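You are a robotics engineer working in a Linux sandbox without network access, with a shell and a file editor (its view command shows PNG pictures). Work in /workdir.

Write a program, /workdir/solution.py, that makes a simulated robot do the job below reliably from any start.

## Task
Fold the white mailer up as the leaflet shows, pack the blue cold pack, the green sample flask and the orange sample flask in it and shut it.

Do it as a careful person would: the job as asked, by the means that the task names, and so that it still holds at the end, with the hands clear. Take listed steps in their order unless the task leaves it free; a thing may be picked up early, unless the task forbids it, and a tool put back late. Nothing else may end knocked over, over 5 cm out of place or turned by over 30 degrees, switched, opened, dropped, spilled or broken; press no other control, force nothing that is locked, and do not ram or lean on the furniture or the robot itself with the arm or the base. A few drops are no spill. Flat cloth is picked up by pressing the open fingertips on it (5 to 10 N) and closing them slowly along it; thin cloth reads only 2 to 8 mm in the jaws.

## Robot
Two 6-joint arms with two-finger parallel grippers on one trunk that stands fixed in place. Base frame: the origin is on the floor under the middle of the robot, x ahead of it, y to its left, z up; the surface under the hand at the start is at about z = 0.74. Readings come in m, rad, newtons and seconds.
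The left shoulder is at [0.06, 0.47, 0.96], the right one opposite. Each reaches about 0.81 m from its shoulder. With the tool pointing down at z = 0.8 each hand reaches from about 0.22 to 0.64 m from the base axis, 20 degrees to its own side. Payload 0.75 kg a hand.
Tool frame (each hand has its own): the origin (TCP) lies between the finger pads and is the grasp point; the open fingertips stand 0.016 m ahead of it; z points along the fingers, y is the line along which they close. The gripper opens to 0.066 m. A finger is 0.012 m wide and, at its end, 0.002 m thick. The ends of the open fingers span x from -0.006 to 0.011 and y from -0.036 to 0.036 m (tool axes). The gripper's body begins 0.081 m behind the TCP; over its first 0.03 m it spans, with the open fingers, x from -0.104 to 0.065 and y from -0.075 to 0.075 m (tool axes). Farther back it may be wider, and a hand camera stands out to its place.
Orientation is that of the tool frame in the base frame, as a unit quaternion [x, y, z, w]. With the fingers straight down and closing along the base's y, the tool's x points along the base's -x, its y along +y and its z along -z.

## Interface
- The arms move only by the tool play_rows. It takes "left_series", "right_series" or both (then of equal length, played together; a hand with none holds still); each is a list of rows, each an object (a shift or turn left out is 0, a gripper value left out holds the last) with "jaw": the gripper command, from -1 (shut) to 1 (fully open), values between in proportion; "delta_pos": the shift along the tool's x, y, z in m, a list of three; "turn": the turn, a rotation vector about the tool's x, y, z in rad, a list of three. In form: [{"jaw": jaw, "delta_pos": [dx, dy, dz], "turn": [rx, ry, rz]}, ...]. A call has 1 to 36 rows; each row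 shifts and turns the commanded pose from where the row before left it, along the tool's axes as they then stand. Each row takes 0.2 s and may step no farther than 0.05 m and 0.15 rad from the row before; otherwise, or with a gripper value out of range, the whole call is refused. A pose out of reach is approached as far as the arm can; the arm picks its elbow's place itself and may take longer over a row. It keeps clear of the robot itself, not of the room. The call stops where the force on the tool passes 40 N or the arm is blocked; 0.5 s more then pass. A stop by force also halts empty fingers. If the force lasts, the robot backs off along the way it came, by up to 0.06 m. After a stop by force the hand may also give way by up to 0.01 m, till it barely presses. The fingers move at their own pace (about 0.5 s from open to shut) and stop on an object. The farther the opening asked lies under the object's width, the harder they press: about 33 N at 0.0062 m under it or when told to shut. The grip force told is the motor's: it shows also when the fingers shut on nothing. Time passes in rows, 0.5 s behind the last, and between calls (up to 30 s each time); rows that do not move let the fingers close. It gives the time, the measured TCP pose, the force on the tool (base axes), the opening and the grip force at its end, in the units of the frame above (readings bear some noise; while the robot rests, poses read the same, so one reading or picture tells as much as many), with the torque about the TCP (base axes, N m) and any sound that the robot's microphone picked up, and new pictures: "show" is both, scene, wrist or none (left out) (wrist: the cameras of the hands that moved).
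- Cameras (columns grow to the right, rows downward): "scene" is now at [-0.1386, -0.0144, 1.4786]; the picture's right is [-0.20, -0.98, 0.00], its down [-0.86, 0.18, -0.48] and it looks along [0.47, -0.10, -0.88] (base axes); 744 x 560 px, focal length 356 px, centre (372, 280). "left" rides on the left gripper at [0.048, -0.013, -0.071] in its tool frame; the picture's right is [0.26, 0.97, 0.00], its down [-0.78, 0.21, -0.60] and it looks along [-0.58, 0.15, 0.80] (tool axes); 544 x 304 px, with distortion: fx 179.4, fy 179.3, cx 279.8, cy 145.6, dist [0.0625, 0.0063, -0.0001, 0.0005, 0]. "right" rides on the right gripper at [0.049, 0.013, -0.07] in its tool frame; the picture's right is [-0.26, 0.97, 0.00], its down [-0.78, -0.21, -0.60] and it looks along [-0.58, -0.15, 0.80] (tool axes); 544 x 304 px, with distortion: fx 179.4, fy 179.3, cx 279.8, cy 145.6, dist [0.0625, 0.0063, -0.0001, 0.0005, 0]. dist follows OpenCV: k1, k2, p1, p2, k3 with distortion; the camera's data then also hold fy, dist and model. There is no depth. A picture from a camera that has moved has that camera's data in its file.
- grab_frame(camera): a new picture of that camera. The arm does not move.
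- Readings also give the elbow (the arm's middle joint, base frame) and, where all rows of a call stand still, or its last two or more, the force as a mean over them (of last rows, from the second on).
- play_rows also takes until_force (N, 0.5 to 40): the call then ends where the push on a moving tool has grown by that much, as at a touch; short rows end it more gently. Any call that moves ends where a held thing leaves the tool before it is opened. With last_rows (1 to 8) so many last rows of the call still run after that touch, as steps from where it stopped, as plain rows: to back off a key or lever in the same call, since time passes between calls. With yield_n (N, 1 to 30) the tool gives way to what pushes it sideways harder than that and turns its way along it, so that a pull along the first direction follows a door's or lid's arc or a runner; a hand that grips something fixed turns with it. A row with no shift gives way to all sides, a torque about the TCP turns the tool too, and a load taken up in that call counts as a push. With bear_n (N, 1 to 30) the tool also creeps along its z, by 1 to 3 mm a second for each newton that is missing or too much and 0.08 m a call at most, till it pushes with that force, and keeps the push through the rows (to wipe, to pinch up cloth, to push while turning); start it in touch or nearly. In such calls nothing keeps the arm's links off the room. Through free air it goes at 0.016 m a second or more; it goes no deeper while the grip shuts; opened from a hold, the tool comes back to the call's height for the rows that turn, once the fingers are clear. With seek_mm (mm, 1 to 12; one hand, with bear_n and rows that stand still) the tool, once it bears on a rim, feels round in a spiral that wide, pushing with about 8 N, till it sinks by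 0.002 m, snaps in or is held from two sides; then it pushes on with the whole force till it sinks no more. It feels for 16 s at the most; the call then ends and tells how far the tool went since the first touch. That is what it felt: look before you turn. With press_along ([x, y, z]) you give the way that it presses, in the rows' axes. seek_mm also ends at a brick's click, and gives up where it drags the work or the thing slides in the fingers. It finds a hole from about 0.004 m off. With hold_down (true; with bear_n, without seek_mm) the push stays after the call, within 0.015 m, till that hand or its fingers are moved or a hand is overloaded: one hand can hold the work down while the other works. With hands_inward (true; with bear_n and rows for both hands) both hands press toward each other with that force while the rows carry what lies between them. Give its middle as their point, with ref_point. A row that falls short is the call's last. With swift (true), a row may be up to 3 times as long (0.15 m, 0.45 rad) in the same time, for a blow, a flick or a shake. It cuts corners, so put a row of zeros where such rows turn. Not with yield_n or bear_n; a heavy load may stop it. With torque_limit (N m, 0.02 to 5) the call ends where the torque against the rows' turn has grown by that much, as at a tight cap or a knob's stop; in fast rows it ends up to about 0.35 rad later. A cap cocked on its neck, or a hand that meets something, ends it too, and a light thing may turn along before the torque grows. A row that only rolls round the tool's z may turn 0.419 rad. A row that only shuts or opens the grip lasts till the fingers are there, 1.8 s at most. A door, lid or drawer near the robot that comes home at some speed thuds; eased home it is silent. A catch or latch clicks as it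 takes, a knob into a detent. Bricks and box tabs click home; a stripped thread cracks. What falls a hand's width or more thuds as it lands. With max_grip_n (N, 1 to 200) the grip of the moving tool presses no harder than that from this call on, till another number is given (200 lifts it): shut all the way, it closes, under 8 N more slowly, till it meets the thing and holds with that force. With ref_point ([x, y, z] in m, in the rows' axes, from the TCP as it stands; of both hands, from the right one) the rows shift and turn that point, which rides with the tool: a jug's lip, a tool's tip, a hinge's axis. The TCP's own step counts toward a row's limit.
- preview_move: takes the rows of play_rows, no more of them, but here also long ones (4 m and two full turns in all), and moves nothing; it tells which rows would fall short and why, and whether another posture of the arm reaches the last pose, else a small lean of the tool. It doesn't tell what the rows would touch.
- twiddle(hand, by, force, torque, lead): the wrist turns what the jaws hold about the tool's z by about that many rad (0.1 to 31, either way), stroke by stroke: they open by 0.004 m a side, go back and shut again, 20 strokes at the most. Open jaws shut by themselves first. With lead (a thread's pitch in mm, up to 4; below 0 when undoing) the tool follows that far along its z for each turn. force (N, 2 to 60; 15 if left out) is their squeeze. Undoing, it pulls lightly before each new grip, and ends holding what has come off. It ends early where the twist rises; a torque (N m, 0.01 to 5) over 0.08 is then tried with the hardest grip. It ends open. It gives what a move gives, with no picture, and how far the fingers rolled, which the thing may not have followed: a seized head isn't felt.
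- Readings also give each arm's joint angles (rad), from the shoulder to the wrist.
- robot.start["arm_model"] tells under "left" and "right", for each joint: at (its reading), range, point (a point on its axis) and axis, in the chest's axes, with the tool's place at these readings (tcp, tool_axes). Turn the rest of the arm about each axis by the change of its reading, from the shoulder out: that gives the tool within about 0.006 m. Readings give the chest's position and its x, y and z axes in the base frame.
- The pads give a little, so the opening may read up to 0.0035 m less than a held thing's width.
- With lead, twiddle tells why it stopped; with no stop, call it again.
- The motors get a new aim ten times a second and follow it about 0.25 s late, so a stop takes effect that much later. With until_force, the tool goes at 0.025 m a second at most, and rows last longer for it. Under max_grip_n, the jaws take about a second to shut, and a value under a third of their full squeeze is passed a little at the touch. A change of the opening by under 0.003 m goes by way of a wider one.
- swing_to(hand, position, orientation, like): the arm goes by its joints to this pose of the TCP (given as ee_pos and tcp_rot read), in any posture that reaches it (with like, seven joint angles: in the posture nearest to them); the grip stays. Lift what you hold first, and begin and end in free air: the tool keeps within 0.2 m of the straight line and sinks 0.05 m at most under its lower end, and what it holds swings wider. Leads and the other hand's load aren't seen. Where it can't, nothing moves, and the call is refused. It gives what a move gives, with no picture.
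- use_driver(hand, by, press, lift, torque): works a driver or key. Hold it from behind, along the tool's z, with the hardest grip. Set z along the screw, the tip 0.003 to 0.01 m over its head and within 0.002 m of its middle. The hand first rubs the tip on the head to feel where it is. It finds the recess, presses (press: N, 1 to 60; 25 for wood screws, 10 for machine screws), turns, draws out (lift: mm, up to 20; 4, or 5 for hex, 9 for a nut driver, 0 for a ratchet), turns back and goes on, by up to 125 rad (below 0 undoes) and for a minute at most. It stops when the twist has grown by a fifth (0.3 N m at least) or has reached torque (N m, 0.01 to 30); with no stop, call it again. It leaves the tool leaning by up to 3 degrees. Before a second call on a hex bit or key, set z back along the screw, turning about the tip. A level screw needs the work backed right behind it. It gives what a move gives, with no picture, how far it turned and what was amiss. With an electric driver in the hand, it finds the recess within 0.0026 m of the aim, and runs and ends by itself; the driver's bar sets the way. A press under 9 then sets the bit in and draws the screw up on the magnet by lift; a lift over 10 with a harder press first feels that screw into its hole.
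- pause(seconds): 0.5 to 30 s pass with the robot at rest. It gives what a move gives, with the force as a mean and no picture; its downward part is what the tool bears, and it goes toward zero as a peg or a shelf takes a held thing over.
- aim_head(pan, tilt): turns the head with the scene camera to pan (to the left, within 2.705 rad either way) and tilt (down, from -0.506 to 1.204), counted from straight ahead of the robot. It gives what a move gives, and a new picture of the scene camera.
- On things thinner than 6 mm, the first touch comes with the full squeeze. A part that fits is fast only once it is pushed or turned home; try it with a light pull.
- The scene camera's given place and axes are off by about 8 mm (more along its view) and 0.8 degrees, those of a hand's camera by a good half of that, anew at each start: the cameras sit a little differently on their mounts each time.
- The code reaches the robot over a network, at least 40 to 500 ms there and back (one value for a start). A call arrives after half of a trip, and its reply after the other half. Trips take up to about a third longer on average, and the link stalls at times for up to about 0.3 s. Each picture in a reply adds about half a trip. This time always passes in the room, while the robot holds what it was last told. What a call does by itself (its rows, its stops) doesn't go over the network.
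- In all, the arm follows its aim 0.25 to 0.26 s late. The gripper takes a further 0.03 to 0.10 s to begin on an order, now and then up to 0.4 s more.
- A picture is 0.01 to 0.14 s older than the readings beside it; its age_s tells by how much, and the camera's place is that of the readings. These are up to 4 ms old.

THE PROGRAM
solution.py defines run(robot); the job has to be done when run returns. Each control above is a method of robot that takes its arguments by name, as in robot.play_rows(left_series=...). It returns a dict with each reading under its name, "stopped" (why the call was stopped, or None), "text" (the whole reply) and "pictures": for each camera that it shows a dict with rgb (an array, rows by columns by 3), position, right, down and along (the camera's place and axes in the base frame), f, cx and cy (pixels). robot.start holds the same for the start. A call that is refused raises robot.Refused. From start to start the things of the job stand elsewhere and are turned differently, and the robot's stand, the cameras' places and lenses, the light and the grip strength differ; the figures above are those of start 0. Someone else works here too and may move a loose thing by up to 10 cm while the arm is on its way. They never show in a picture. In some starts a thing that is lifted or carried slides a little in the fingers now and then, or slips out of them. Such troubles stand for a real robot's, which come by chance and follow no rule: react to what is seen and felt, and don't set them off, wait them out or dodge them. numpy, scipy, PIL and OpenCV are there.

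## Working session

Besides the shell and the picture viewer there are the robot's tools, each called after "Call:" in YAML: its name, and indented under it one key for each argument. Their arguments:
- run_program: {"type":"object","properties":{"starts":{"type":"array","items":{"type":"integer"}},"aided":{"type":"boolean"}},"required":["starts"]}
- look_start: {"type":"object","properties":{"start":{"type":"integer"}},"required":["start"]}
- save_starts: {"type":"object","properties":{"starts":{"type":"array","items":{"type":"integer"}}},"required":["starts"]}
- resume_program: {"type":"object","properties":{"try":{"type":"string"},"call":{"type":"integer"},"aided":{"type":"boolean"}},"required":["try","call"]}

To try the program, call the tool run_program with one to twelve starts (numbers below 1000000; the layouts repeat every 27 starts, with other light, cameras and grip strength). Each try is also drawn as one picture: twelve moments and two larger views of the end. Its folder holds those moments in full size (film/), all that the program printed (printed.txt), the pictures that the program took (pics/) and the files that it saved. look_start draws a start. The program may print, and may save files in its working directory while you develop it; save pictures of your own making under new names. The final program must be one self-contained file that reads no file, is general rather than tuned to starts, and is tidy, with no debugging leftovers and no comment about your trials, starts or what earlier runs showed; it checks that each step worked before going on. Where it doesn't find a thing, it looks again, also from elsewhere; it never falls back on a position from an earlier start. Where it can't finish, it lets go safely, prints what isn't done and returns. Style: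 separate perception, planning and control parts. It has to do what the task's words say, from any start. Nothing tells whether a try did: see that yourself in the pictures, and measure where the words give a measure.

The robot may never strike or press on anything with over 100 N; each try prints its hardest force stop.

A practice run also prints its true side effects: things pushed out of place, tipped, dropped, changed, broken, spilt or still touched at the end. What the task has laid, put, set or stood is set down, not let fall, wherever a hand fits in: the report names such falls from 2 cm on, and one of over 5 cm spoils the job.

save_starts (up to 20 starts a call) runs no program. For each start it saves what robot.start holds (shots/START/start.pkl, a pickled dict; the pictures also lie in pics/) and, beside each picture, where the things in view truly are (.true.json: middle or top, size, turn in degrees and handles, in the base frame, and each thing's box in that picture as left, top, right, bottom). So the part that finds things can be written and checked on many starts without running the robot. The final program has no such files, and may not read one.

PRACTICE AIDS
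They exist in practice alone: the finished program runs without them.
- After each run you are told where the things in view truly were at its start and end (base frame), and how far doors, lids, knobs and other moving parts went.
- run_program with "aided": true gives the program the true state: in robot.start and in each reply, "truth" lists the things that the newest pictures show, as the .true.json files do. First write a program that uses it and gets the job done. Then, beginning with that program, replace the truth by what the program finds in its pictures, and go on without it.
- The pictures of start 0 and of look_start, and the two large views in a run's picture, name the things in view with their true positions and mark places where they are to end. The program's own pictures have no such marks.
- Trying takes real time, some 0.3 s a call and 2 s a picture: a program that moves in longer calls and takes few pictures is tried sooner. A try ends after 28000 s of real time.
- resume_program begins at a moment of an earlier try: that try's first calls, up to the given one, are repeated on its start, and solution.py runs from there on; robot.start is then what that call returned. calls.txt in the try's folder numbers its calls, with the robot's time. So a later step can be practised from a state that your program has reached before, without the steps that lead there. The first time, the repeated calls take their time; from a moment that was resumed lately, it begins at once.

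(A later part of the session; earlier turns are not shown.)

```bash
cd /workdir; sed -n 1,290p dev/steps.py
```

```text
S1=np.array([.305,-.215,0]); S2=np.array([.345,-.18,0]); HT=50
def wB(job,R):
    p=inb(job,R.tip); return 180-np.degrees(np.arctan2(p[2]-1.5,59-p[0]))+np.degrees(5/np.hypot(p[2],59-p[0]))
def do_back(job):
    rig=job.rig; L,R=job.left,job.right; DRY='DRY' in globals()
    rep=reporter(job,L,('Lo','Lt','Li','B','lid'))
    L.line(handle(job.place,HT)).line(shifted(handle(S1,HT),.004*Z)); rep('moved')
    L.line(nosedown(S1,16)@handle(S1,HT),.08); rep('presented'); st(job)
    R.swing(shifted(stickB(job,15,70,S1),.03*Z),jaw=-1).line(stickB(job,15,60,S1)).line(stickB(job,15,0,S1)); rig.move()
    L.line(handle(S1,HT),.08,push=-5*Z); rep('laid'); st(job)
    rep=reporter(job,R,('Li','B','lid','LBe','RBe')); t0=15
    pl=lambda: S1 if DRY else job.place
    for t in (45,70,100):
        for tt in np.linspace(t0,t,7)[1:]: R.line(stickB(job,tt,0,pl()))
        t0=t; rep(t); clear(M(job),R.pose,0,3,tag=t)
    for t in (115,128,142): R.line(pressB(pl(),t))
    rep('down'); clear(M(job),R.pose,0,3,tag=t); d=R.goal[:3,2]
    for i in range(1 if DRY else 10):
        R.shift(O,push=R.push+d*np.clip(.85*(25-R.force[2]),-12,16),rows=2).wait(2); rep(f'press {R.push[2]:.0f}'); print('     est',wB(job,R))
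        if wB(job,R)>160: break
    R.shift(O,push=O,rows=2)
    for t in (128,110,90,75): R.line(pressB(pl(),t))
    rep('rest'); st(job)
def pressB(S,t): return hand_pose(Mailer(S,{'back':t}).point(59+66,-15,-2,'back'),S[2]+90,np.interp(t,(110,142),(45,17)),S[2]+180)
def even(*arms):
    n=max(len(a.rows) for a in arms)
    for a in arms: a.wait(n-len(a.rows))
def do_front(job,a=0):
    rig=job.rig; L,R=job.left,job.right; rep=reporter(job,R,('Li','F','B','lid')); S=S2
    R.shift(.03*X+.03*Z).line(HP(job,120,-230,150,60)); rig.move(); job.place=S
    R.line(HP(job,40,-230,200,60)).swing(HP(job,-80,-170,200,90,20,0),jaw=1)
    L.line(handle(S,HT),push=O,speed=.08).line(tipped(S,25)@handle(S,HT),.08)
    g=gF(S,30,25,-58,a,y=-Z); low=TIP+Y*.033; p=inb(job,carry(g,low))
    at=lambda u,w: shifted(g,B(job,u,p[1],w)-carry(g,low))
    R.line(at(-135,130)); rep('nose up'); st(job); job.place=S
    R.line(at(-125,68)).line(at(-100,62)).line(g); rep('in'); clear(M(job),R.pose,.066,3,tag='in')
    R.wait(1,jaw=0).wait(1,jaw=-1); rep('shut')
    f0,p0=30,25
    for f,p in ((45,18),(65,10),(92,0)):
        for k in (.25,.5,.75,1):
            pp=p0+k*(p-p0); R.line(gF(S,f0+k*(f-f0),pp,-58,a,y=-Z)); L.line(tipped(S,pp)@handle(S,HT)); even(L,R)
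        f0,p0=f,p; rep(f)
    L.shift(O,push=-4*Z); rig.play(); R.wait(1,jaw=-1).line(gF(S,92,0,-58,20,y=-Z),rows=6); rep('lean',max_grip_n=4); st(job)
    R.wait(2,jaw=-1); rep('hard',max_grip_n=200)
    L.shift(O,push=O).wait(1,jaw=jaw_for(.03)).shift(-.045*L.goal[:3,2]); rig.play(); press(job,R,12); rep('let go'); st(job)
def do_ear(job,a,s,wall,top=143,t0=-45):
    key=SD(s)[0].upper()+'FB'[wall>0]+'e'; rep=reporter(job,a,(key,'F','B','lid')); pl=job.place.copy(); f=lambda t,**k: ear2(job,s,wall,t,pl,**k)
    out=on_table(pl)[:3,1]*s
    a.line(shifted(f(t0),.04*Z+.06*out),jaw=-1).line(f(t0)); rep('start')
    for t in (20,100,top):
        for tt in np.linspace(t0,t,7)[1:]: a.line(f(tt),.08)
        t0=t; rep(t); clear(M(job),a.pose,0,3,tag=t)
    a.line(f(110)).line(f(70,r=50)).shift(.05*Z+.06*out); rep('rest'); st(job)
def ear2(job,s,wall,t,base=None,r=43,w=27):
    pl=job.place if base is None else base; c,n=cs(t); p=carry(on_table(pl),np.array([wall*(59-r*n+5*c),s*(90+r*c+5*n),w])*MM)
    lean=50 if wall>0 else np.interp(t,(60,140),(32,38))
    return hand_pose(p,pl[2]-s*(95 if wall>0 else 90),lean,pl[2]-s*(np.interp(t,(0,50),(96,90)) if wall>0 else 90))
def nudge(job,a,s):
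    rep=reporter(job,a,('F','B','lid',SD(s)[0].upper()+'w')); at=lambda u,v,w: HP(job,u,s*v,w,-s*95,45,-s*95)
    a.line(at(40,185,110)).line(at(95,185,130)).line(at(95,125,135)).line(at(35,125,135),.08); rep('nudge')
    a.line(at(45,185,130)); rep('nudged'); st(job)
S3=np.array([.305,-.115,0])
def do_roll(job,a,s,b,slide=None):
    k=SD(s)[0].upper(); rep=reporter(job,a,(k+'o',k+'t',k+'i',k+'Fe',k+'Be','F','B')); DRY='DRY' in globals()
    def go(*pts,speed=.08,tag=None):
        for v,w,lean,width,hd in pts: a.line(roll_pose(job.place,s,v,w,lean,width,hd),speed,jaw=jaw_for(width*MM))
        rep(tag or (round(v),round(w))); clear(M(job),a.pose,a.width,1,tag='')
    go((275,70,45,0,90),(262,12,48,0,90),speed=.15)
    go((232,14,48,0,90),(222,26,46,0,90))
    go((200,42,42,0,90))
    go((*arc(30,100),42,0,105))
    go((*arc(50,100),38,0,130))
    go((*arc(70,100),32,0,155))
    if slide is not None:
        T=on_table(slide)@inverse(on_table(job.place)); b.shift(O,push=O); a.wait(1); a.line(T@a.goal,.06); b.line(T@b.goal,.06); even(a,b); b.shift(O,push=-8*Z)
        if DRY: job.place=slide
        rep('slid'); st(job)
    checkpoint(job)
    go((*arc(88,102),26,20,175)); go((*arc(102,104),20,45,180))
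    for p in ((50,100,16,62),(39,84,16,64),(41,62,14,60),(50,45,8,48)): go((*p,180))
def ear_point(s,wall,t,r=43,w=27,off=5):
    c,n=cs(t); return wall*(59-r*n+off*c),s*(90+r*c+off*n),w
def ear_stroke(job,a,s,wall,ts,ori,ws=((0,100),(27,27)),back=()):
    key=SD(s)[0].upper()+'FB'[wall>0]+'e'; rep=reporter(job,a,(key,'F','B','lid')); pl=job.place.copy(); out=on_table(pl)[:3,1]*s
    def f(t,r=43): h,l,to=ori(t); return hand_pose(carry(on_table(pl),np.array(ear_point(s,wall,t,r,np.interp(t,*ws)))*MM),pl[2]+s*h,l,pl[2]+s*to)
    a.line(shifted(f(ts[0]),.04*Z+.06*out),jaw=-1).line(f(ts[0])); rep('start')
    for t0,t in zip(ts,ts[1:]):
        for tt in np.linspace(t0,t,int((t-t0)/14)+2)[1:]: a.line(f(tt),.08)
        rep(t); clear(M(job),a.pose,0,2,tag=t)
    for t in back: a.line(f(t,48))
    a.shift(.04*Z+.06*out); rep('rest'); st(job)
def do_ears(job,a,s):
    ear_stroke(job,a,s,-1,(-35,90,158),lambda t:(-90,np.interp(t,(60,140),(32,38)),-90),back=(120,80))
    ear_stroke(job,a,s,1,(-55,20,98),lambda t:(-95,49,np.interp(t,(0,50),(-96,-90))),back=(60,))
    ear_stroke(job,a,s,1,(25,100,152),lambda t:(-158,34,-42),((55,100),(42,30)),back=(120,80))
def wall_grip(S,s,o,t,r=45): return hand_pose(Mailer(S,{SD(s)+' outer':o,SD(s)+' top':t*.2,SD(s)+' inner':t*.8}).point(0,s*(175+r),1.5,SD(s)+' inner'),S[2],90-t-o,S[2]-s*90)
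def raise_wall(job,a,s):
    k=SD(s)[0].upper(); rep=reporter(job,a,(k+'o',k+'t',k+'i',k+'Fe',k+'Be','F','B')); low=TIP+s*Y*.033; pl=job.place.copy()
    a.line(HP(job,0,s*275,70,0,40,-s*90,low),jaw=1).line(HP(job,0,s*260,12,0,42,-s*90,low)).line(wall_grip(pl,s,0,45),.08); rep('in')
    a.wait(4,jaw=-1); rep('shut',max_grip_n=10); o0,t0=0,45
    for o,t in ((20,40),(40,30),(60,15),(85,-5)):
        for x in (.25,.5,.75,1): a.line(wall_grip(pl,s,o0+x*(o-o0),t0+x*(t-t0)),.08)
        o0,t0=o,t; rep(o); clear(M(job),a.pose,a.width,2,tag='')
    a.wait(1,jaw=jaw_for(.03)).shift(-.045*a.goal[:3,2]); rep('off',max_grip_n=200); st(job)
def do_roll(job,a,s,b,slide=None):
    k=SD(s)[0].upper(); rep=reporter(job,a,(k+'o',k+'t',k+'i',k+'Fe',k+'Be','F','B')); DRY='DRY' in globals()
    def go(*pts,speed=.08,tag=None):
        for v,w,lean,width,hd in pts: a.line(roll_pose(job.place,s,v,w,lean,width,hd),speed,jaw=jaw_for(width*MM))
        rep(tag or (round(v),round(w))); clear(M(job),a.pose,a.width,1,tag='')
    go((210,150,35,0,130),(205,95,35,0,140),speed=.15)
    go((*arc(55,104),34,0,150))
    go((*arc(72,102),30,0,165))
    if slide is not None:
        T=on_table(slide)@inverse(on_table(job.place)); F=b.push; b.shift(O,push=F*.4); a.wait(1); a.line(T@a.goal,.06); b.line(T@b.goal,.06); even(a,b); b.shift(O,push=F)
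        if DRY: job.place=slide
        rep('slid'); st(job)
    checkpoint(job)
    go((*arc(88,102),26,20,175)); go((*arc(102,104),20,45,180))
    for p in ((50,100,16,62),(39,84,16,64),(41,62,14,60),(50,45,8,48)): go((*p,180))
def nudge(job,a,s):
    rep=reporter(job,a,('F','B','lid',SD(s)[0].upper()+'w')); at=lambda u,v,w: HP(job,u,s*v,w,-s*95,45,-s*95)
    a.line(at(40,185,170),jaw=-1).line(at(95,185,160)).line(at(95,125,140)).line(at(35,125,140),.08); rep('nudge')
    a.line(at(50,175,165)); rep('nudged'); st(job)
def do_roll(job,a,s,b,slide=None):
    k=SD(s)[0].upper(); rep=reporter(job,a,(k+'o',k+'t',k+'i',k+'Fe',k+'Be','F','B')); DRY='DRY' in globals()
    def go(*pts,speed=.08,tag=None):
        for v,w,lean,width,hd in pts: a.line(roll_pose(job.place,s,v,w,lean,width,hd),speed,jaw=jaw_for(width*MM))
        rep(tag or (round(v),round(w))); clear(M(job),a.pose,a.width,1,tag='')
    lean=lambda d: b.line(about(B(job,-59,0,1.5),on_table(job.place)[:3,1],d)@b.goal,rows=3)
    if slide is not None: lean(-6)
    go((275,130,42,0,95),(262,35,45,0,90),speed=.15)
    go((215,30,45,0,90),(198,40,44,0,95))
    go((*arc(30,100),42,0,105))
    go((*arc(50,100),38,0,130))
    go((*arc(70,100),32,0,155))
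    if slide is not None:
        lean(6); rig=job.rig; rig.play(); peek(job)
        T=on_table(slide)@inverse(on_table(job.place)); F=b.push; b.shift(O,push=F*.4); a.wait(1); a.line(T@a.goal,.06); b.line(T@b.goal,.06); even(a,b); b.shift(O,push=F)
        if DRY: job.place=slide
        rep('slid'); st(job)
    checkpoint(job)
    go((*arc(88,102),26,20,175)); go((*arc(102,104),20,45,180))
    for p in ((50,100,16,62),(39,84,16,64),(41,62,14,60),(50,45,8,48)): go((*p,180))
def nudge(job,a,s,top=28):
    rep=reporter(job,a,('F','B','lid',SD(s)[0].upper()+'w',SD(s)[0].upper()+'Be')); pl=job.place.copy()
    def at(b,l,v=62,off=6): return hand_pose(Mailer(pl,{'back':b,'lid':l}).point(134+102,s*v,-off,'lid'),pl[2]-s*115,58,pl[2]-s*115)
    a.line(HP(job,60,s*200,190,-s*110,50,-s*110),jaw=-1).line(at(68,-5,190)).line(at(68,-5)); rep('behind'); clear(M(job),a.pose,0,8,tag='')
    a.line(at(80,0),.08).line(at(91,0),.08).line(at(91,top/2),.08).line(at(91,top),.08); rep('bent'); clear(M(job),a.pose,0,3,tag='')
    a.line(at(91,0),.08).line(at(80,0)).line(at(80,0,190)); rep('nudged'); st(job)
def do_roll(job,a,s,b,slide=None,u=-14):
    k=SD(s)[0].upper(); rep=reporter(job,a,(k+'o',k+'t',k+'i',k+'Fe',k+'Be','F','B','lid')); DRY='DRY' in globals()
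    def go(*pts,speed=.08,tag=None):
        for v,w,lean,width,hd in pts: a.line(roll_pose(job.place,s,v,w,lean,width,hd,u),speed,jaw=jaw_for(width*MM))
        rep(tag or (round(v),round(w))); clear(M(job),a.pose,a.width,3,tag='')
    lean=lambda d: b.line(about(B(job,-59,0,1.5),on_table(job.place)[:3,1],d)@b.goal,rows=3)
    if slide is not None: lean(-6)
    go((275,130,42,0,95),(262,12,48,0,90),speed=.15)
    go((232,14,48,0,90),(222,26,46,0,90))
    go((200,42,42,0,90))
    go((*arc(30,100),42,0,105))
    go((*arc(50,100),38,0,130))
    go((*arc(70,100),32,0,155))
    if slide is not None:
        lean(6); rig=job.rig; rig.play(); peek(job)
        T=on_table(slide)@inverse(on_table(job.place)); F=b.push; b.shift(O,push=F*.4); a.wait(1); a.line(T@a.goal,.06); b.line(T@b.goal,.06); even(a,b); b.shift(O,push=F)
        if DRY: job.place=slide
        rep('slid'); st(job)
    checkpoint(job)
    go((*arc(88,102),26,20,175)); go((*arc(102,104),20,45,180))
    for p in ((50,100,16,62),(39,84,16,64),(41,62,14,60),(50,45,8,48)): go((*p,180))
def side_pose(S,s,u,v,w,lean,width):
    """fingers pointing inward, jaws along u; (u,v,w) is the rear fingertip"""
    return hand_pose(carry(on_table(S),np.array([u,s*v,w])*MM),S[2]-s*90,lean,S[2]-s*90,TIP+s*Y*width*MM/2)
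def right_back(job,a,s):
    k=SD(s)[0].upper(); rep=reporter(job,a,(k+'o',k+'t',k+'i',k+'Fe',k+'Be','F','B','lid',k+'w')); pl=job.place.copy(); pt=TIP+s*Y*.033
    def go(*pts,tag=None):
        for u,v,w,lean,width in pts: a.line(side_pose(pl,s,u,v,w,lean,width),.08,jaw=jaw_for(width*MM))
        rep(tag or (u,v,w),pt); clear(M(job),a.pose,a.width,3,tag='')
    go((30,152,92,45,0),(100,152,100,48,66))
    go((100,110,112,50,66))
    go((53,110,112,50,66))
    go((66,112,112,50,66),(66,156,98,45,66))
    go((0,156,92,42,0))
def roll_over(job,a,s,u=-14):
    k=SD(s)[0].upper(); rep=reporter(job,a,(k+'o',k+'t',k+'i',k+'Fe',k+'Be','F','B','lid'))
    def go(*pts,speed=.08,tag=None):
        for v,w,lean,width,hd in pts: a.line(roll_pose(job.place,s,v,w,lean,width,hd,u),speed,jaw=jaw_for(width*MM))
        rep(tag or (round(v),round(w))); clear(M(job),a.pose,a.width,3,tag='')
    go((*arc(70,100),32,0,155))
    go((*arc(88,102),26,20,175),(*arc(102,104),20,45,180))
    go((50,100,16,62,180),(39,84,16,64,180))
    go((41,62,14,60,180),(50,45,8,48,180))
def roll_over(job,a,s,u=-10):
    k=SD(s)[0].upper(); rep=reporter(job,a,(k+'o',k+'t',k+'i','F','B')); pl=job.place.copy()
    def go(*pts,speed=.06,tag=None):
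        for v,w,lean,width,hd in pts: a.line(roll_pose(pl,s,v,w,lean,width,hd,u),speed,jaw=jaw_for(width*MM))
        rep(tag or (round(v),round(w)),TIP+s*Y*width*MM/2); clear(M(job),a.pose,a.width,1,tag='')
    go((128,88,36,0,155),(108,90,36,0,180))
    go((92,91,36,0,180))
    go((83,87,36,12,180))
    go((78,79,38,24,180))
    go((77,71,38,26,180))
    go((58,62,24,44,180))
    go((55,45,12,44,180))
    go((70,30,3,27,180))
    go((78,24,0,19,180))
    go((82,20,0,14,180))
def roll_over(job,a,s,u=-10):
    k=SD(s)[0].upper(); rep=reporter(job,a,(k+'o',k+'t',k+'i','F','B')); pl=job.place.copy()
    def go(*pts,speed=.06,tag=None):
        for v,w,lean,width,hd in pts: a.line(roll_pose(pl,s,v,w,lean,width,hd,u),speed,jaw=jaw_for(width*MM))
        rep(tag or (round(v),round(w)),TIP+s*Y*width*MM/2); clear(M(job),a.pose,a.width,1,tag='')
    go((128,86,30,0,155),(108,88,25,0,180),(94,88,22,30,180))
    go((80,87,20,34,180))
    go((72,80,18,36,180))
    go((62,68,15,42,180))
    go((50,44,8,50,180))
    go((54,20,0,46,180))
    checkpoint(job)
    go((68,26,0,31,180))
    go((78,34,0,21,180))
    go((85,40,0,12,180))
def right_back(job,a,s,to=44):
    k=SD(s)[0].upper(); rep=reporter(job,a,(k+'o',k+'t',k+'i',k+'Fe',k+'Be','F','B','lid',k+'w')); pl=job.place.copy(); pt=TIP+s*Y*.033
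    def go(*pts,tag=None):
        for u,v,w,lean,width in pts: a.line(side_pose(pl,s,u,v,w,lean,width),.08,jaw=jaw_for(width*MM))
        rep(tag or (u,v,w),pt); clear(M(job),a.pose,a.width,3,tag='')
    go((30,152,92,45,0),(100,152,100,48,66))
    go((100,110,112,50,66))
    go((53,110,112,50,66))
    go((to,110,112,50,66))
    go((66,112,112,50,66),(66,156,98,45,66))
    go((0,156,92,42,0))
S4=np.array([.32,-.10,0])
def wall_hold(S,s=1,w=48,u=-12): return hand_pose(carry(on_table(S),np.array([u,s*89.5,w])*MM),S[2]+180)
def do_ears(job,a,s):
    ear_stroke(job,a,s,1,(-55,20,98),lambda t:(-95,49,np.interp(t,(0,50),(-96,-90))),back=(60,))
    ear_stroke(job,a,s,1,(25,100,152),lambda t:(-158,34,-42),((55,100),(42,30)),back=(120,80))
    ear_stroke(job,a,s,-1,(-35,90,158),lambda t:(-90,np.interp(t,(60,140),(32,38)),-90),back=(120,80))
S4=np.array([.345,-.06,3])
def right_ears(job,a,s=-1):
    rep=reporter(job,a,('RBe','RFe','F','B','lid','Rw')); pl=job.place.copy(); out=on_table(pl)[:3,1]*s
    def f(t,lean,to,w,wd,r=43): return hand_pose(carry(on_table(pl),np.array(ear_point(s,1,t,r,w))*MM),pl[2]+to,lean,pl[2]+to,TIP+s*Y*wd*MM/2)
    path=((-50,52,98,27,0),(-32,52,97,27,0),(-15,52,97,27,0),(3,53,96,27,0),(20,54,95,27,0),(40,54,93,27,0),(60,55,92,27,0),(80,56,90,27,0),(100,58,88,27,0),(115,59,86,27,20),(130,60,85,27,40),(142,60,85,27,50),(153,60,85,27,58))
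    a.swing(shifted(f(*path[0]),.04*Z+.06*out),jaw=-1).line(f(*path[0])); rep('start')
    for p in path[1:]:
        a.line(f(*p),.08,jaw=jaw_for(p[4]*MM))
        if p[0] in (20,100,130,153): rep(p[0],TIP+s*Y*p[4]*MM/2); clear(M(job),a.pose,a.width,2,tag='')
    a.line(f(120,59,86,27,20),jaw=jaw_for(.02)).line(f(85,56,90,27,0,48),jaw=-1).shift(.04*Z+.07*out); rep('rest'); st(job)
    ear_stroke(job,a,s,-1,(-35,90,158),lambda t:(-90,np.interp(t,(60,140),(32,38)),-90),back=(120,80))
def seat(job,a,s,u=-10):
    k=SD(s)[0].upper(); rep=reporter(job,a,(k+'o',k+'t',k+'i','F','B')); pl=job.place.copy()
    a.line(roll_pose(pl,s,72,32,-4,60,180,u),.04,jaw=jaw_for(.06)); rep('open')
    a.wait(8,jaw=-1); rep('push',max_grip_n=3)
    a.shift(-.02*Z,speed=.015); rep('down')
    a.wait(2,jaw=jaw_for(.045)).shift(.09*Z); rep('off',max_grip_n=200); pl=job.place.copy()
    at=lambda w: roll_pose(pl,s,88.5,w,0,0,180,-5)
    a.line(at(100),jaw=-1).line(at(86),.05); job.rig.move(within=.002)
    a.line(at(77),.03); press(job,a,24); rep('pressed')
    a.shift(O,push=O).shift(.03*Z); rep('off'); st(job)
def right_raise(job,a,b,s=-1,u=-10):
    rep=reporter(job,a,('Ro','Rt','Ri','RFe','RBe','F','B')); pl=job.place.copy(); g=b.goal
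    def go(*pts,speed=.08,tag=None):
        for v,w,lean,width,hd in pts: a.line(roll_pose(pl,s,v,w,lean,width,hd,u),speed,jaw=jaw_for(width*MM))
        rep(tag or (round(v),round(w))); clear(M(job),a.pose,a.width,3,tag='')
    b.line(about(B(job,0,95,0),on_table(pl)[:3,0],-8)@g,push=O)
    go((275,110,44,0,90),(275,16,48,0,90),speed=.15)
    go((228,16,48,0,90))
    b.line(g,push=-5*Z,rows=4)
    go((218,36,46,0,90))
    go((*arc(30,120),44,0,100))
    go((*arc(50,112),38,0,125))
    go((*arc(70,100),32,0,145))
def roll_over(job,a,s,u=-10):
    k=SD(s)[0].upper(); rep=reporter(job,a,(k+'o',k+'t',k+'i','F','B')); pl=job.place.copy()
    def go(*pts,speed=.06,tag=None):
        for v,w,lean,width,hd in pts: a.line(roll_pose(pl,s,v,w,lean,width,hd,u),speed,jaw=jaw_for(width*MM))
        rep(tag or (round(v),round(w)),TIP+s*Y*width*MM/2); clear(M(job),a.pose,a.width,1,tag='')
    go((108,88,25,0,165),(94,88,22,30,170))
    go((80,87,20,34,175))
    go((72,80,18,36,180))
    go((62,68,15,42,180))
    go((50,44,8,50,180))
    go((54,20,0,46,180))
    checkpoint(job)
    go((68,26,0,40,180))
    go((74,32,-4,50,180))
S5=np.array([.345,-.07,18])
def right_ears(job,a,s=-1):
```

```bash
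cd /workdir; sed -n 290,570p dev/steps.py; echo ------; cat tmp/r_096.py; echo -----; cat tmp/r_AB.py
```

```text
def right_ears(job,a,s=-1):
    ts=(-50,20,100,130,158); ori=lambda t:(-np.interp(t,ts,(95,94,82,62,48)),np.interp(t,ts,(53,54,54,52,54)),-np.interp(t,ts,(97,96,90,72,63)))
    ear_stroke(job,a,s,1,(-50,20,100,160),ori,((55,100),(29,37)),back=(125,85))
    ear_stroke(job,a,s,-1,(-35,90,158),lambda t:(-90,np.interp(t,(60,140),(32,38)),-90),((0,100),(29,29)),back=(120,80))
def right_raise(job,a,b,s=-1,u=-10):
    rep=reporter(job,a,('Ro','Rt','Ri','RFe','RBe','F','B')); pl=S4; g=wall_hold(S4)
    def go(*pts,speed=.08,tag=None):
        for v,w,lean,width,hd in pts: a.line(roll_pose(pl,s,v,w,lean,width,hd,u),speed,jaw=jaw_for(width*MM))
        rep(tag or (round(v),round(w))); clear(M(job),a.pose,a.width,3,tag='')
    b.line(shifted(g,.002*Z),.08,push=O).line(about(carry(on_table(pl),[0,.095,0]),on_table(pl)[:3,0],-8)@g)
    go((275,130,44,0,90),speed=.15); go((275,16,48,0,90),speed=.15)
    go((228,16,48,0,90))
    b.line(g,push=-5*Z,rows=4)
    go((215,36,46,0,90)); pl=pl if 'DRY' in globals() else job.place.copy()
    go((185,52,44,0,95))
    go((160,54,42,0,100))
    go((*arc(48,72),40,0,110))
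    go((*arc(65,72),36,0,130))
    go((*arc(80,74),32,0,145))
def seat(job,a,s,u=-10):
    k=SD(s)[0].upper(); rep=reporter(job,a,(k+'o',k+'t',k+'i','F','B')); pl=job.place.copy()
    a.line(roll_pose(pl,s,68,17,-3,62,180,u),.04,jaw=jaw_for(.062)); rep('open')
    a.wait(6,jaw=-1); rep('push',max_grip_n=4)
    for i in range(3):
        a.shift(.022*Z,speed=.02); rep('up')
        a.shift(-.022*Z,speed=.015); rep('down')
        if 'click' in job.heard: break
    a.wait(2,jaw=jaw_for(.045)).shift(.09*Z); rep('off',max_grip_n=200); pl=job.place.copy()
    at=lambda w: roll_pose(pl,s,88.5,w,0,0,180,-5)
    a.line(at(100),jaw=-1).line(at(86),.05); job.rig.move(within=.002)
    a.line(at(77),.03); press(job,a,24); rep('pressed')
    a.shift(O,push=O).shift(.03*Z); rep('off'); st(job)
def seat(job,a,s,u=-10):
    k=SD(s)[0].upper(); rep=reporter(job,a,(k+'o',k+'t',k+'i','F','B')); pl=job.place.copy()
    a.line(roll_pose(pl,s,70,15,-3,62,180,u),.04,jaw=jaw_for(.062)); rep('open')
    a.wait(4,jaw=-1); rep('push',max_grip_n=5)
    for i in range(3):
        a.wait(1,jaw=-1).shift(.022*Z,speed=.02); rep('up',max_grip_n=10+3*i)
        a.wait(1,jaw=-1).shift(-.022*Z,speed=.015); rep('down',max_grip_n=4)
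        if 'click' in job.heard: break
    a.wait(2,jaw=jaw_for(.045)).shift(.09*Z); rep('off',max_grip_n=200); pl=job.place.copy()
    at=lambda w: roll_pose(pl,s,88.5,w,0,0,180,-5)
    a.line(at(100),jaw=-1).line(at(86),.05); job.rig.move(within=.002)
    a.line(at(77),.03); press(job,a,24); rep('pressed')
    a.shift(O,push=O).shift(.03*Z); rep('off'); st(job)
def wing_pose(m,s,f,v,width,a=55,lean=50):
    c,n=cs(lean); return on_panel(m,'lid',134+a,s*v,1.5+f,(-c,-s*n,0),-s*Z,TIP-s*Y*width*MM/2)
def do_wing(job,a,s):
    k=SD(s)[0].upper(); rep=reporter(job,a,(k+'w','lid','B','F','flap')); m=M(job)
    def go(*pts,speed=.08,tag=None,**o):
        for f,v,width in pts: a.line(wing_pose(m,s,f,v,width),speed,jaw=jaw_for(width*MM))
        rep(tag or (f,v),TIP-s*Y*width*MM/2,**o); clear(M(job),a.pose,a.width,1,tag='')
    a.swing(shifted(wing_pose(m,s,-30,185,0),.03*Z),jaw=-1)
    go((-30,185,0),(-30,130,0),speed=.15)
    go((0,130,0),(22,121,10))
    go((36,107,40),(42,88,66))
    go((40,66,66),(34,48,66))
    go((24,46,46),(12,46,22),(1.5,46,0),speed=.04)
    go((1.5,46,0),(1.5,46,0),(1.5,46,0))
    go((22,46,44),(40,55,66),speed=.05)
    go((42,90,66),(42,150,66)); st(job)
def item(job,name):
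    t=[t for t in job.rig.robot.last.get('truth',[]) if name in t['name']]
    if not t and 'DRY' in globals() and name in getattr(job,'gr',{}): return np.array(job.gr[name])
    if not t and name=='orange': return np.array([.545,-.386,-125])
    if not t: return {'cold':np.array([.315,.128,24]),'green':np.array([.509,-.021,-65]),'orange':np.array([.54,-.388,-125])}[name] if 'DRY' in globals() else None
    T=job.gauge@on_table([*t[0]['centre'][:2],t[0]['yaw']]); print('     ',name,t[0]['centre'],t[0]['yaw'],t[0]['tilt']); return np.r_[T[:2,3],np.degrees(np.arctan2(T[1,0],T[0,0]))]
def drag(job,a,name,to,lean=35,dyaw=0):
    rep=reporter(job,a,()); peek(job); p=item(job,name); d=p[:2]-a.chain.shoulder[:2]; h=np.degrees(np.arctan2(d[1],d[0]))
    at=lambda x,y,w,dy=0: hand_pose([x,y,TABLE+w*MM],h+dy,np.interp(np.hypot(x-a.chain.shoulder[0],y-a.chain.shoulder[1]),(.55,.60,.64,.67,.70,.725),(0,10,20,30,40,48)),h+dy)
    a.swing(at(*p[:2],110),jaw=jaw_for(.028)); rep('over',cam=a.hand); q=item(job,name); p=p if q is None else q
    a.line(at(*p[:2],26)); job.rig.move(within=.004); a.line(at(*p[:2],18),.04).shift(O,push=-4*Z); press(job,a,8); rep('on')
    a.line(at(*to,18,dyaw),.08); rep('dragged'); job.gr={**getattr(job,'gr',{}),name:[*to,p[2]]}; a.shift(O,push=O).shift(.09*Z); rep('off',cam=a.hand); item(job,name)
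def pack(job,a,name,v,w0,heading,lean=0,wide=45):
    rep=reporter(job,a,()); peek(job); p=item(job,name); h=heading+wrap(p[2]-heading,180); S=job.place.copy()
    d=p[:2]-a.chain.shoulder[:2]; sg=np.sign(d@cs(h)); at=lambda w: hand_pose([*p[:2],TABLE+w*MM],h,lean*sg,h)
    a.swing(at(110),jaw=1); rep('over',cam=a.hand); q=item(job,name); p=p if q is None else q; h=heading+wrap(p[2]-heading,180)
    a.line(at(28)); job.rig.move(within=.002); a.line(at(5),.06); rep('down'); a.wait(2,jaw=-1); rep('grip',max_grip_n=15)
    put=lambda w: hand_pose(carry(on_table(S),np.array([1,v,w])*MM),S[2]+180,lean*sg,S[2]+180)
    a.line(at(115)); rep('up'); a.swing(put(115)); job.rig.move(within=.002); rep('over box',cam=a.hand); clear(M(job),put(w0+5),wide*MM,8,tag='')
    a.line(put(w0+20),.1).line(put(w0+4),.03); rep('set'); a.wait(2,jaw=jaw_for((wide+6)*MM)).line(put(115),.1); rep('out',cam=a.hand,max_grip_n=200); item(job,name)
def room(m,pose,width):
    p=np.vstack(list(cloud(pose,width).values())); return min(m.distance(n,p).min() for n in PANELS)*1e3
def drag(job,a,name,to):
    rep=reporter(job,a,()); peek(job); p=item(job,name); d=p[:2]-a.chain.shoulder[:2]; h=np.degrees(np.arctan2(d[1],d[0])); m=M(job)
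    at=lambda x,y,w,dh: hand_pose([x,y,TABLE+w*MM],h+dh,np.interp(np.hypot(x-a.chain.shoulder[0],y-a.chain.shoulder[1]),(.55,.60,.64,.67,.70,.725),(0,10,20,30,40,48)),h)
    opts={dh:min(room(m,at(*q,w,dh),.028) for q in (p[:2],to) for w in (18,60)) for dh in (0,45,90,135,-135,-90,-45) if all(a.chain.posture(at(*q,18,dh)) is not None for q in (p[:2],to))}; print(opts)
    dh=max(opts,key=lambda k:min(opts[k],30)-abs(k)/20)
    a.swing(at(*p[:2],130,dh),jaw=jaw_for(.028)); rep('over',cam=a.hand); q=item(job,name); p=p if q is None else q
    a.line(at(*p[:2],26,dh)); job.rig.move(within=.004); a.line(at(*p[:2],18,dh),.04).shift(O,push=-4*Z); press(job,a,8); rep('on')
    a.line(at(*to,18,dh),.08); rep('dragged'); job.gr={**getattr(job,'gr',{}),name:[*to,p[2]]}; a.shift(O,push=O).shift(.11*Z); rep('off',cam=a.hand); item(job,name)
def pack(job,a,name,v,w0,heading,lean=0,wide=45):
    rep=reporter(job,a,()); peek(job); p=item(job,name); S=job.place.copy(); m=M(job)
    at=lambda w: hand_pose([*p[:2],TABLE+w*MM],h)
    opts={h:min(room(m,hand_pose([*p[:2],TABLE+w*MM],h),.066) for w in (5,40,80,115)) for h in (p[2],p[2]+180) if a.chain.posture(hand_pose([*p[:2],TABLE+.005],h)) is not None}; print(opts); h=max(opts,key=opts.get)
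    a.swing(at(130),jaw=1); rep('over',cam=a.hand); q=item(job,name); p=p if q is None else q; h=h+wrap(p[2]-h,180)
    a.line(at(28)); job.rig.move(within=.002); a.line(at(5),.06); rep('down'); a.wait(2,jaw=-1); rep('grip',max_grip_n=15)
    put=lambda w: hand_pose(carry(on_table(S),np.array([1,v,w])*MM),S[2]+180)
    a.line(at(130)); rep('up'); a.swing(shifted(put(130),on_table(S)[:3,:3]@[-.06,np.sign(a.chain.shoulder[1])*.12,0])).line(put(115)); job.rig.move(within=.002); rep('over box',cam=a.hand); clear(M(job),put(w0+5),wide*MM,8,tag='')
    a.line(put(w0+20),.1).line(put(w0+4),.03); rep('set'); a.wait(2,jaw=jaw_for((wide+6)*MM)).line(put(115),.1).shift(on_table(S)[:3,:3]@[-.04,np.sign(a.chain.shoulder[1])*.14,.02]); rep('out',max_grip_n=200); item(job,name)
def take_wall(job,a,s,u=-12):
    rep=reporter(job,a,()); g=wall_hold(job.place,s,u=u); a.swing(shifted(g,.07*Z),jaw=jaw_for(.04)).line(g,.1).wait(2,jaw=-1); rep('held',max_grip_n=20)
def slide_box(job,a,s,P,u=-12):
    rep=reporter(job,a,()); a.shift(.004*Z).line(shifted(wall_hold(P,s,u=u),.005*Z),.1).shift(-.003*Z); rep('slid')
    if 'DRY' in globals(): job.place=P
def leave_wall(job,a):
    a.shift(O,push=O).wait(1,jaw=jaw_for(.04)).shift(.08*Z); reporter(job,a,())('left',max_grip_n=200)
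def pack(job,a,name,v,w0,wide=45):
    rep=reporter(job,a,()); peek(job); p=item(job,name); S=job.place.copy(); m=M(job)
    at=lambda w: hand_pose([*p[:2],TABLE+w*MM],h)
    opts={h:min(room(m,hand_pose([*p[:2],TABLE+w*MM],h),.066) for w in (5,40,80,115)) for h in (p[2],p[2]+180) if a.chain.posture(hand_pose([*p[:2],TABLE+.005],h)) is not None}; print(opts); h=max(opts,key=lambda h:min(opts[h],30)-abs(wrap(h-130))/20)
    via=hand_pose([.29,-.10,TABLE+.125],160) if p[1]>-.3 else hand_pose([.34,-.44,TABLE+.28],160); H=125 if p[1]>-.3 else 260
    a.swing(via,jaw=1).swing(at(H)).line(at(110)); rep('over',cam=a.hand); q=item(job,name); p=p if q is None else q; h=h+wrap(p[2]-h,180)
    a.line(at(28)); job.rig.move(within=.002); a.line(at(5),.06); rep('down'); a.wait(2,jaw=-1); rep('grip',max_grip_n=15)
    put=lambda w,u=1: hand_pose(carry(on_table(S),np.array([u,v,w])*MM),S[2]+180)
    a.line(at(H)); rep('up'); a.swing(via).swing(put(140,-20)).line(put(115)); job.rig.move(within=.002); rep('over box',cam=a.hand); clear(M(job),put(w0+5),wide*MM,8,tag='')
    a.line(put(w0+20),.1).line(put(w0+4),.03); rep('set'); a.wait(2,jaw=jaw_for((wide+6)*MM)).line(put(115),.1).line(put(140,-20)); rep('out',max_grip_n=200); item(job,name)
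def refresh(job,n):
    job.rig.robot.n=n
    if 'DRY' in globals(): return
    job.rig.take(job.rig.robot.pause(seconds=.5))
    for a in job.rig.arms.values(): a.resync()
def hold_lid(job,a,s):
    rep=reporter(job,a,('Lw','Rw','lid','B')); m=M(job); g=wing_pose(m,s,1.5,70,0,60,45)
    a.line(shifted(g,-.085*g[:3,2]),jaw=jaw_for(.05)).line(g,.1); rep('around'); clear(M(job),a.pose,a.width,3,tag='')
    a.wait(2,jaw=-1); rep('lid held',max_grip_n=200)
def do_wing(job,a,s,stay=False):
    k=SD(s)[0].upper(); rep=reporter(job,a,(k+'w','lid','B','F','flap')); m=M(job)
    def go(*pts,speed=.08,tag=None,**o):
        for f,v,width in pts: a.line(wing_pose(m,s,f,v,width),speed,jaw=jaw_for(width*MM))
        rep(tag or (f,v),TIP-s*Y*width*MM/2,**o); clear(M(job),a.pose,a.width,1,tag='')
    go((-30,185,0),(-30,130,0),speed=.15)
    go((0,130,0),(24,121,10))
    go((39,107,40),(45,88,66))
    go((43,66,66),(35,48,66))
    go((24,44,46),(12,44,22),(1.5,44,0),speed=.04)
    go((1.5,44,0),(1.5,44,0),(1.5,44,0))
def leave_wing(job,a,s):
    k=SD(s)[0].upper(); rep=reporter(job,a,('Lw','Rw','lid','B','F','flap')); m=M(job)
    for f,v,width in ((22,44,44),(40,55,66),(45,90,66),(45,150,66)): a.line(wing_pose(m,s,f,v,width),.06,jaw=jaw_for(width*MM))
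    rep('left'); st(job)
def crease_flap(job,a,top=108):
    rep=reporter(job,a,('flap','lid','B','Lw','Rw')); m=M(job)
    def at(t,r=46,v=-35): return hand_pose(m.with_folds({'flap':t}).point(249+r,v,-4,'flap'),m.place[2]+90,55,m.place[2]+90)
    a.line(at(-35,50,-170),jaw=-1).line(at(-35,50)); rep('behind'); clear(M(job),a.pose,0,8,tag='')
    t0=-35
    for t in (30,75,top):
        for tt in np.linspace(t0,t,5)[1:]: a.line(at(tt),.08)
        t0=t; rep(t); clear(M(job),a.pose,0,2,tag='')
    a.line(at(80),.08).line(at(45,55),.08).line(at(20,70)); rep('rest')
def lid_uw(t,a,off=0,B=88):
    """(u,w) of a point a along the lid tilted t from upright, off outside it"""
    c,n=cs(t); hb=pol(B,75); return hb[0]-a*n+off*c,hb[1]+a*c+off*n
def push_lid(job,a,top=60):
    rep=reporter(job,a,('flap','lid','B','Lw','Rw')); pl=job.place.copy()
    def at(t,r=92): u,w=lid_uw(t,r,5); return hand_pose(carry(on_table(pl),np.array([u,-10,w])*MM),pl[2]+90,20,pl[2]+90)
    a.line(shifted(at(-28),.09*Z)).line(at(-28)); rep('behind'); clear(M(job),a.pose,0,8,tag=''); t0=-28
    for t in (10,30,top):
        for tt in np.linspace(t0,t,5)[1:]: a.line(at(tt),.08)
        t0=t; rep(t); clear(M(job),a.pose,0,2,tag='')
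    a.line(at(45),.08).line(at(25),.08).shift(.05*Z); rep('rest')
def vee(pl,front,rear,v=-10):
    """pose with the two fingertips at (u,w) points"""
    d=np.subtract(rear,front); c=np.add(front,rear)/2; return hand_pose(carry(on_table(pl),np.array([c[0],v,c[1]])*MM),pl[2]+90,np.degrees(np.arctan2(d[1],d[0])),pl[2]),jaw_for(np.hypot(*d)*MM)
def flap_uw(t,f,r,off=2): c,n=cs(t+f); u,w=lid_uw(t,115); return u-r*n+off*c,w+r*c+off*n
def tuck(job,a):
    rep=reporter(job,a,('flap','lid','B','F','Lw','Rw')); pl=job.place.copy()
    def go(*pts,tag='',**o):
        for f,r in pts: p,j=vee(pl,f,r); a.line(p,.05,jaw=j,rows=2)
        rep(tag,**o); print('        want',np.round([*f,*r]),'width',round(np.hypot(*np.subtract(f,r)))); clear(M(job),a.pose,a.width,1,tag='')
    f,r=flap_uw(42,66,45),lid_uw(42,80,2); r=np.add(f,66*np.array(cs(10)))
    p,j=vee(pl,f,r); a.line(shifted(p,.06*Z),jaw=1); rep('above')
    go((f,r),tag='down')
    for t,ph,rf,rr in ((44,80,42,87),(45,95,40,84),(46,112,38,82)): go((flap_uw(t,ph,rf),lid_uw(t,rr,2)),tag=(t,ph))
    for t in (56,68): go((flap_uw(t,112,38),lid_uw(t,82,2)),tag=(t,112))
    checkpoint(job)
    r=lid_uw(70,84,2); go((np.subtract(r,66*np.array(cs(5))),r),tag='open')
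    for t in (80,90): r=lid_uw(t,92,2); go((np.subtract(r,66*np.array(cs(-8))),r),tag=t)
    press(job,a,12); rep('pressed'); a.shift(O,push=O).shift(.06*Z,speed=.03); rep('off'); job.rig.robot.pause(seconds=5); rep('later'); st(job)
def wing_pose(m,s,f,v,width,a=50,lean=56):
    c,n=cs(lean); return on_panel(m,'lid',134+a,s*v,1.5+f,(-c,-s*n,0),-s*Z,TIP-s*Y*width*MM/2)
def lid_uw(t,a,off=0,B=87):
    c,n=cs(t); hb=pol(B,75); return hb[0]-a*n+off*c,hb[1]+a*c+off*n
def vee(pl,front,rear,v=-15):
    d=np.subtract(rear,front); c=np.add(front,rear)/2; return hand_pose(carry(on_table(pl),np.array([c[0],v,c[1]])*MM),pl[2]-90,np.degrees(np.arctan2(d[1],d[0])),pl[2]),jaw_for(np.hypot(*d)*MM)
def tuck(job,a,b):
    rep=reporter(job,a,('flap','lid','B','F','Lw','Rw')); pl=job.place.copy(); A=ang(job); t0=A.get('lid',-5)+A.get('B',86.5)-90
    def go(*pts,tag='',speed=.06,**o):
        for f,r in pts: p,j=vee(pl,f,r); a.line(p,speed,jaw=j,rows=2)
        rep(tag,**o); print('        want',np.round([*f,*r]),'width',round(np.hypot(*np.subtract(f,r)))); clear(M(job),a.pose,a.width,1,tag='')
    def fr(t,ph,r,lean,width): f=flap_uw(t,ph,r); return f,np.add(f,max(width,.1)*np.array(cs(lean)))
    p,j=vee(pl,*fr(t0,-30,50,0,0)); a.swing(shifted(p,-.14*Y),jaw=-1).line(p); rep('behind')
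    go(fr(t0,0,48,0,0),fr(t0,25,48,0,10),fr(t0,55,47,-5,45),tag=55)
    go(fr(t0,85,45,-15,66),fr(t0,105,43,-20,62),tag=105)
    go((flap_uw(t0,108,41),lid_uw(t0,88,2)),tag='vee')
    leave_wing(job,b,1); job.rest(b); checkpoint(job)
    for t in (15,32,46,56,68): go((flap_uw(t,108,39),lid_uw(t,np.interp(t,(0,46),(87,84)),1)),tag=(t,108))
    checkpoint(job)
    r=lid_uw(70,84,2); go((np.subtract(r,66*np.array(cs(5))),r),tag='open')
    for t in (80,90): r=lid_uw(t,92,2); go((np.subtract(r,66*np.array(cs(-8))),r),tag=t)
    press(job,a,12); rep('pressed'); a.shift(O,push=O).shift(.06*Z,speed=.03); rep('off'); job.rig.robot.pause(seconds=5); rep('later'); st(job)
def vee(pl,front,rear,v=-30,side=0):
    d=np.subtract(rear,front); c=np.add(front,rear)/2
    R=turn(Z,pl[2])@turn(-Y,np.degrees(np.arctan2(d[1],d[0])))@turn(X,side)@turn(Z,90)@DOWN
    return frame(carry(on_table(pl),np.array([c[0],v,c[1]])*MM)-R@TIP,R),jaw_for(np.hypot(*d)*MM)
def tuck(job,a,b):
    rep=reporter(job,a,('flap','lid','B','F','Lw','Rw')); pl=job.place.copy(); A=ang(job); t0=A.get('lid',-5)+A.get('B',86.5)-90
    def go(*pts,tag='',speed=.06,side=0,**o):
        for f,r in pts: p,j=vee(pl,f,r,side=side); a.line(p,speed,jaw=j,rows=2)
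        rep(tag,**o); print('        want',np.round([*f,*r]),'width',round(np.hypot(*np.subtract(f,r)))); clear(M(job),a.pose,a.width,1,tag='')
    def fr(t,ph,r,lean,width): f=flap_uw(t,ph,r); return f,np.add(f,max(width,.1)*np.array(cs(lean)))
    p,j=vee(pl,*fr(t0,-30,50,0,0),side=18); a.swing(shifted(p,-.14*Y),jaw=-1).line(p); rep('behind')
    go(fr(t0,0,48,0,0),fr(t0,25,48,0,10),fr(t0,55,47,-5,45),tag=55,side=18)
    go(fr(t0,85,45,-12,66),fr(t0,105,43,-18,62),tag=105,side=18)
    go((flap_uw(t0,108,41),lid_uw(t0,90,2)),tag='vee',side=18)
    leave_wing(job,b,1); job.rest(b); checkpoint(job)
    for t in (15,32,46,56,68): go((flap_uw(t,108,39),lid_uw(t,np.interp(t,(0,46),(87,84)),1)),tag=(t,108),side=np.interp(t,(0,32),(18,0)))
    checkpoint(job)
    r=lid_uw(70,84,2); go((np.subtract(r,66*np.array(cs(25))),r),tag='open')
    for t in (80,90): r=lid_uw(t,92,2); go((np.subtract(r,66*np.array(cs(-8))),r),tag=t)
    press(job,a,12); rep('pressed'); a.shift(O,push=O).shift(.06*Z,speed=.03); rep('off'); job.rig.robot.pause(seconds=5); rep('later'); st(job)
def flap_grip(m,f,side=15,r=33,v=-25):
    c,n=cs(side); return on_panel(m.with_folds({'flap':f}),'flap',249+r,v,1.5,(-c,n,0),Z)
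def tips_uw(job,a): return inb(job,carry(a.pose,[TIP+Y*a.width/2,TIP-Y*a.width/2]))[:,[0,2]].ravel()
def tuck_go(job,a,pl):
    rep=reporter(job,a,('flap','lid','B','F','Lw','Rw'))
    def go(*pts,tag='',speed=.06,side=0,push=None,**o):
        for f,r in pts: p,j=vee(pl,f,r,side=side); a.line(p,speed,jaw=j,rows=2,push=push)
        rep(tag,**o); print('        want',np.round([*f,*r]),'got',tips_uw(job,a).round(),'width',round(np.hypot(*np.subtract(f,r)))); clear(M(job),a.pose,a.width,1,tag='')
    return go,rep
def fl(f,lean,width): return np.array(f),np.add(f,max(width,.1)*np.array(cs(lean)))
def stroke_flap(job,a,b):
    pl=job.place.copy(); go,rep=tuck_go(job,a,pl); U=on_table(pl)[:3,0]
    p,j=vee(pl,*fl((108,226),0,0),side=18); a.swing(shifted(p,-.14*Y),jaw=-1).line(p); rep('behind')
    b.shift(O,push=1.5*U)
    go(fl((85,226),0,0),fl((50,222),0,30),tag='sweep',side=18,push=-1.5*U)
    go(fl((26,212),0,66),tag='over',side=18)
    b.shift(O,push=O)
    go(fl((26,190),-5,66),tag='level',side=18,push=O)
    go(fl((32,176),-15,66),tag='down',side=18)
    go(fl((34,176),-20,50),tag='vee',side=18)
    checkpoint(job)
def tuck(job,a,b):
    pl=job.place.copy(); go,rep=tuck_go(job,a,pl)
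    leave_wing(job,b,1); job.rest(b); checkpoint(job)
    for t in (5,18,32,46,56,68): go((flap_uw(t,108,44),lid_uw(t,82,1)),tag=(t,108),side=np.interp(t,(0,32),(18,0)))
    checkpoint(job)
    r=lid_uw(70,84,2); go((np.subtract(r,66*np.array(cs(25))),r),tag='open')
    for t in (80,90): r=lid_uw(t,92,2); go((np.subtract(r,66*np.array(cs(-8))),r),tag=t)
    press(job,a,12); rep('pressed'); a.shift(O,push=O).shift(.06*Z,speed=.03); rep('off'); job.rig.robot.pause(seconds=5); rep('later'); st(job)
def ridge_pose(S,w,hd=-90,lean=35,to=-90,u=-5): return hand_pose(carry(on_table(S),np.array([u,89.5,w])*MM),S[2]+hd,lean,S[2]+to,TIP+.004*X*np.cos(np.radians(hd-to)))
def ridge_pose(S,w,hd=90,lean=35,to=-90,u=-5): return hand_pose(carry(on_table(S),np.array([u,90,w])*MM),S[2]+hd,lean,S[2]+to,TIP+.004*X*np.cos(np.radians(hd-to)))
def hold_ridge(job,a,P=18):
    rep=reporter(job,a,('Lt','Lw','lid')); pl=job.place.copy(); pt=TIP-.004*X
    a.swing(shifted(ridge_pose(pl,125),.05*Y),jaw=1).line(ridge_pose(pl,100)).line(ridge_pose(pl,86),.05); job.rig.move(within=.002)
    a.line(ridge_pose(pl,77),.03).shift(O,push=-8*Z); press(job,a,P); rep('ridge',pt); tips(job,a)
def crease_flap(job,a,top=112,v=-25):
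    rep=reporter(job,a,('flap','lid','B','F')); m=M(job); g=lambda f,r=33: flap_grip(m,f,10,r,v); U=on_table(m.place)[:3,0]
    a.swing(shifted(g(0),-.13*Y),jaw=jaw_for(.05)).line(g(0)); rep('around'); a.wait(2,jaw=-1); rep('pinched',max_grip_n=200); f0=0
    for f in (40,80,top):
        for ff in np.linspace(f0,f,5)[1:]: a.line(g(ff),push=U*np.interp(ff,(0,20,110),(0,1.2,3)))
        f0=f; rep(f); clear(M(job),a.pose,0,4,tag='')
    for ff in np.linspace(top,58,5)[1:]: a.line(g(ff),push=O)
    rep('back'); a.wait(1,jaw=jaw_for(.03)).line(g(58,85)); rep('off')
def tuck(job,a,b):
    pl=job.place.copy(); go,rep=tuck_go(job,a,pl); A=ang(job); t0=A.get('lid',-3)+A.get('B',86.5)-90; f0=A.get('flap',58); U=on_table(pl)[:3,0]
    f=flap_uw(t0,f0,50); p,j=vee(pl,*fl(f,0,66)); a.line(shifted(p,.03*Z),jaw=1); rep('above')
    for t,ph,lean in ((t0,f0,0),(12,68,-5),(28,78,-8)): go(fl(flap_uw(t,ph,50),lean,66),tag=(t,ph))
    for t,ph,r in ((40,90,83),(46,106,82),(56,108,82),(68,108,82)): go((flap_uw(t,ph,48),lid_uw(t,r,1)),tag=(t,ph))
    checkpoint(job)
    r=lid_uw(70,84,2); go((np.subtract(r,66*np.array(cs(25))),r),tag='open')
    b.shift(O,push=O).shift(.05*Z+.04*Y)
    for t in (80,90): r=lid_uw(t,92,2); go((np.subtract(r,66*np.array(cs(-8))),r),tag=t)
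    press(job,a,12); rep('pressed'); a.shift(O,push=O).shift(.06*Z,speed=.03); rep('off'); job.rig.robot.pause(seconds=5); rep('later'); st(job)
------
def run(robot):
    job=begin(robot,'/workdir/runs/091_start13/ck415.pkl'); rig=job.rig; L,R=job.left,job.right; DRY='DRY' in globals()
    job.folds=dict(B=86,F=84,lid=-5,Lo=90,Lt=85,Li=95,Ro=90,Rt=85,Ri=95,LFe=90,RFe=90,LBe=90,RBe=90)
    peek(job); slide_box(job,R,-1,np.array([.36,-.08,0])); leave_wall(job,R); R.swing(HP(job,20,-200,190,120,20,90)); hold_lid(job,R,-1)
    L.swing(shifted(wing_pose(M(job),1,-30,185,0),.03*Z),jaw=-1); do_wing(job,L,1)
    R.wait(1,jaw=jaw_for(.03)).shift(-.09*R.goal[:3,2]).line(wing_pose(M(job),-1,0,200,0,90)); do_wing(job,R,-1)
    leave_wing(job,R,-1); R.shift(.09*Z-.03*Y); rig.move(); leave_wing(job,L,1); L.shift(.04*Y); hold_ridge(job,L); checkpoint(job)
    crease_flap(job,R); checkpoint(job); tuck(job,R,L)
-----
def run(robot):
    job=begin(robot,'/workdir/runs/014_start13/ck25.pkl'); rig=job.rig; L,R=job.left,job.right; DRY='DRY' in globals()
    peek(job); rep=reporter(job,L,('Lo','Lt','Li'))
    hold(job,R,0,-20,90,0,0); press(job,R,17); rep('held',a=R)
    flick(job,L,1,5,(8,2),rep)
    g=scoop(job,L,1,rep); unhold(R); rep('free',cam='left'); peek(job); g=L.pose
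    checkpoint(job)
    rel=inverse(on_table(job.place))@g; goal=np.array([.30,-.225,0]); T=on_table(goal)
    L.shift(.01*Z).line(shifted(T@rel,.01*Z)).line(T@rel); rep('moved'); print(tstr(rig.robot.last))
    L.line(T@about(np.array([-.134,0,0]),Y,-16)@rel,.08); rep('presented'); print(tstr(rig.robot.last),[t['centre'] for t in rig.robot.last.get('truth',[]) if 'flap' in t['name']])
    job.place=goal; rep=reporter(job,R,('B','lid','flap','Lo'))
    R.swing(shifted(stickB(job,15,70),.03*Z),jaw=-1).line(stickB(job,15,60)).line(stickB(job,15)); rig.move()
    L.line(T@about(np.array([-.134,0,0]),Y,-8)@rel,.08).wait(2,jaw=jaw_for(.04)); L.shift(-.05*L.goal[:3,2]); rep('laid'); print(tstr(rig.robot.last))
    job.place=goal; L.swing(HP(job,0,158,100,90,34,-90),jaw=1).line(HP(job,0,158,40,90,36,-90)).line(HP(job,0,158,3,90,36,-90),.08).shift(O,push=-15*Z); press(job,L,18); rep('held',a=L); t0=15; print(tstr(rig.robot.last))
    for t in (35,55,72,90,110,130,145,155):
        for tt in np.linspace(t0,t,5)[1:]: R.line(stickB(job,tt))
        t0=t; rep(t); clear(M(job,B=t-4),L.goal,.066,tag=t)
    for t in np.linspace(155,70,10): R.line(stickB(job,t))
    rep('rest')
    for t in np.linspace(70,155,10): R.line(stickB(job,t))
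    rep('again'); rig.robot.pause(seconds=10)
    for t in np.linspace(155,70,10): R.line(stickB(job,t))
    rep('rest after dwell')
    checkpoint(job)
```

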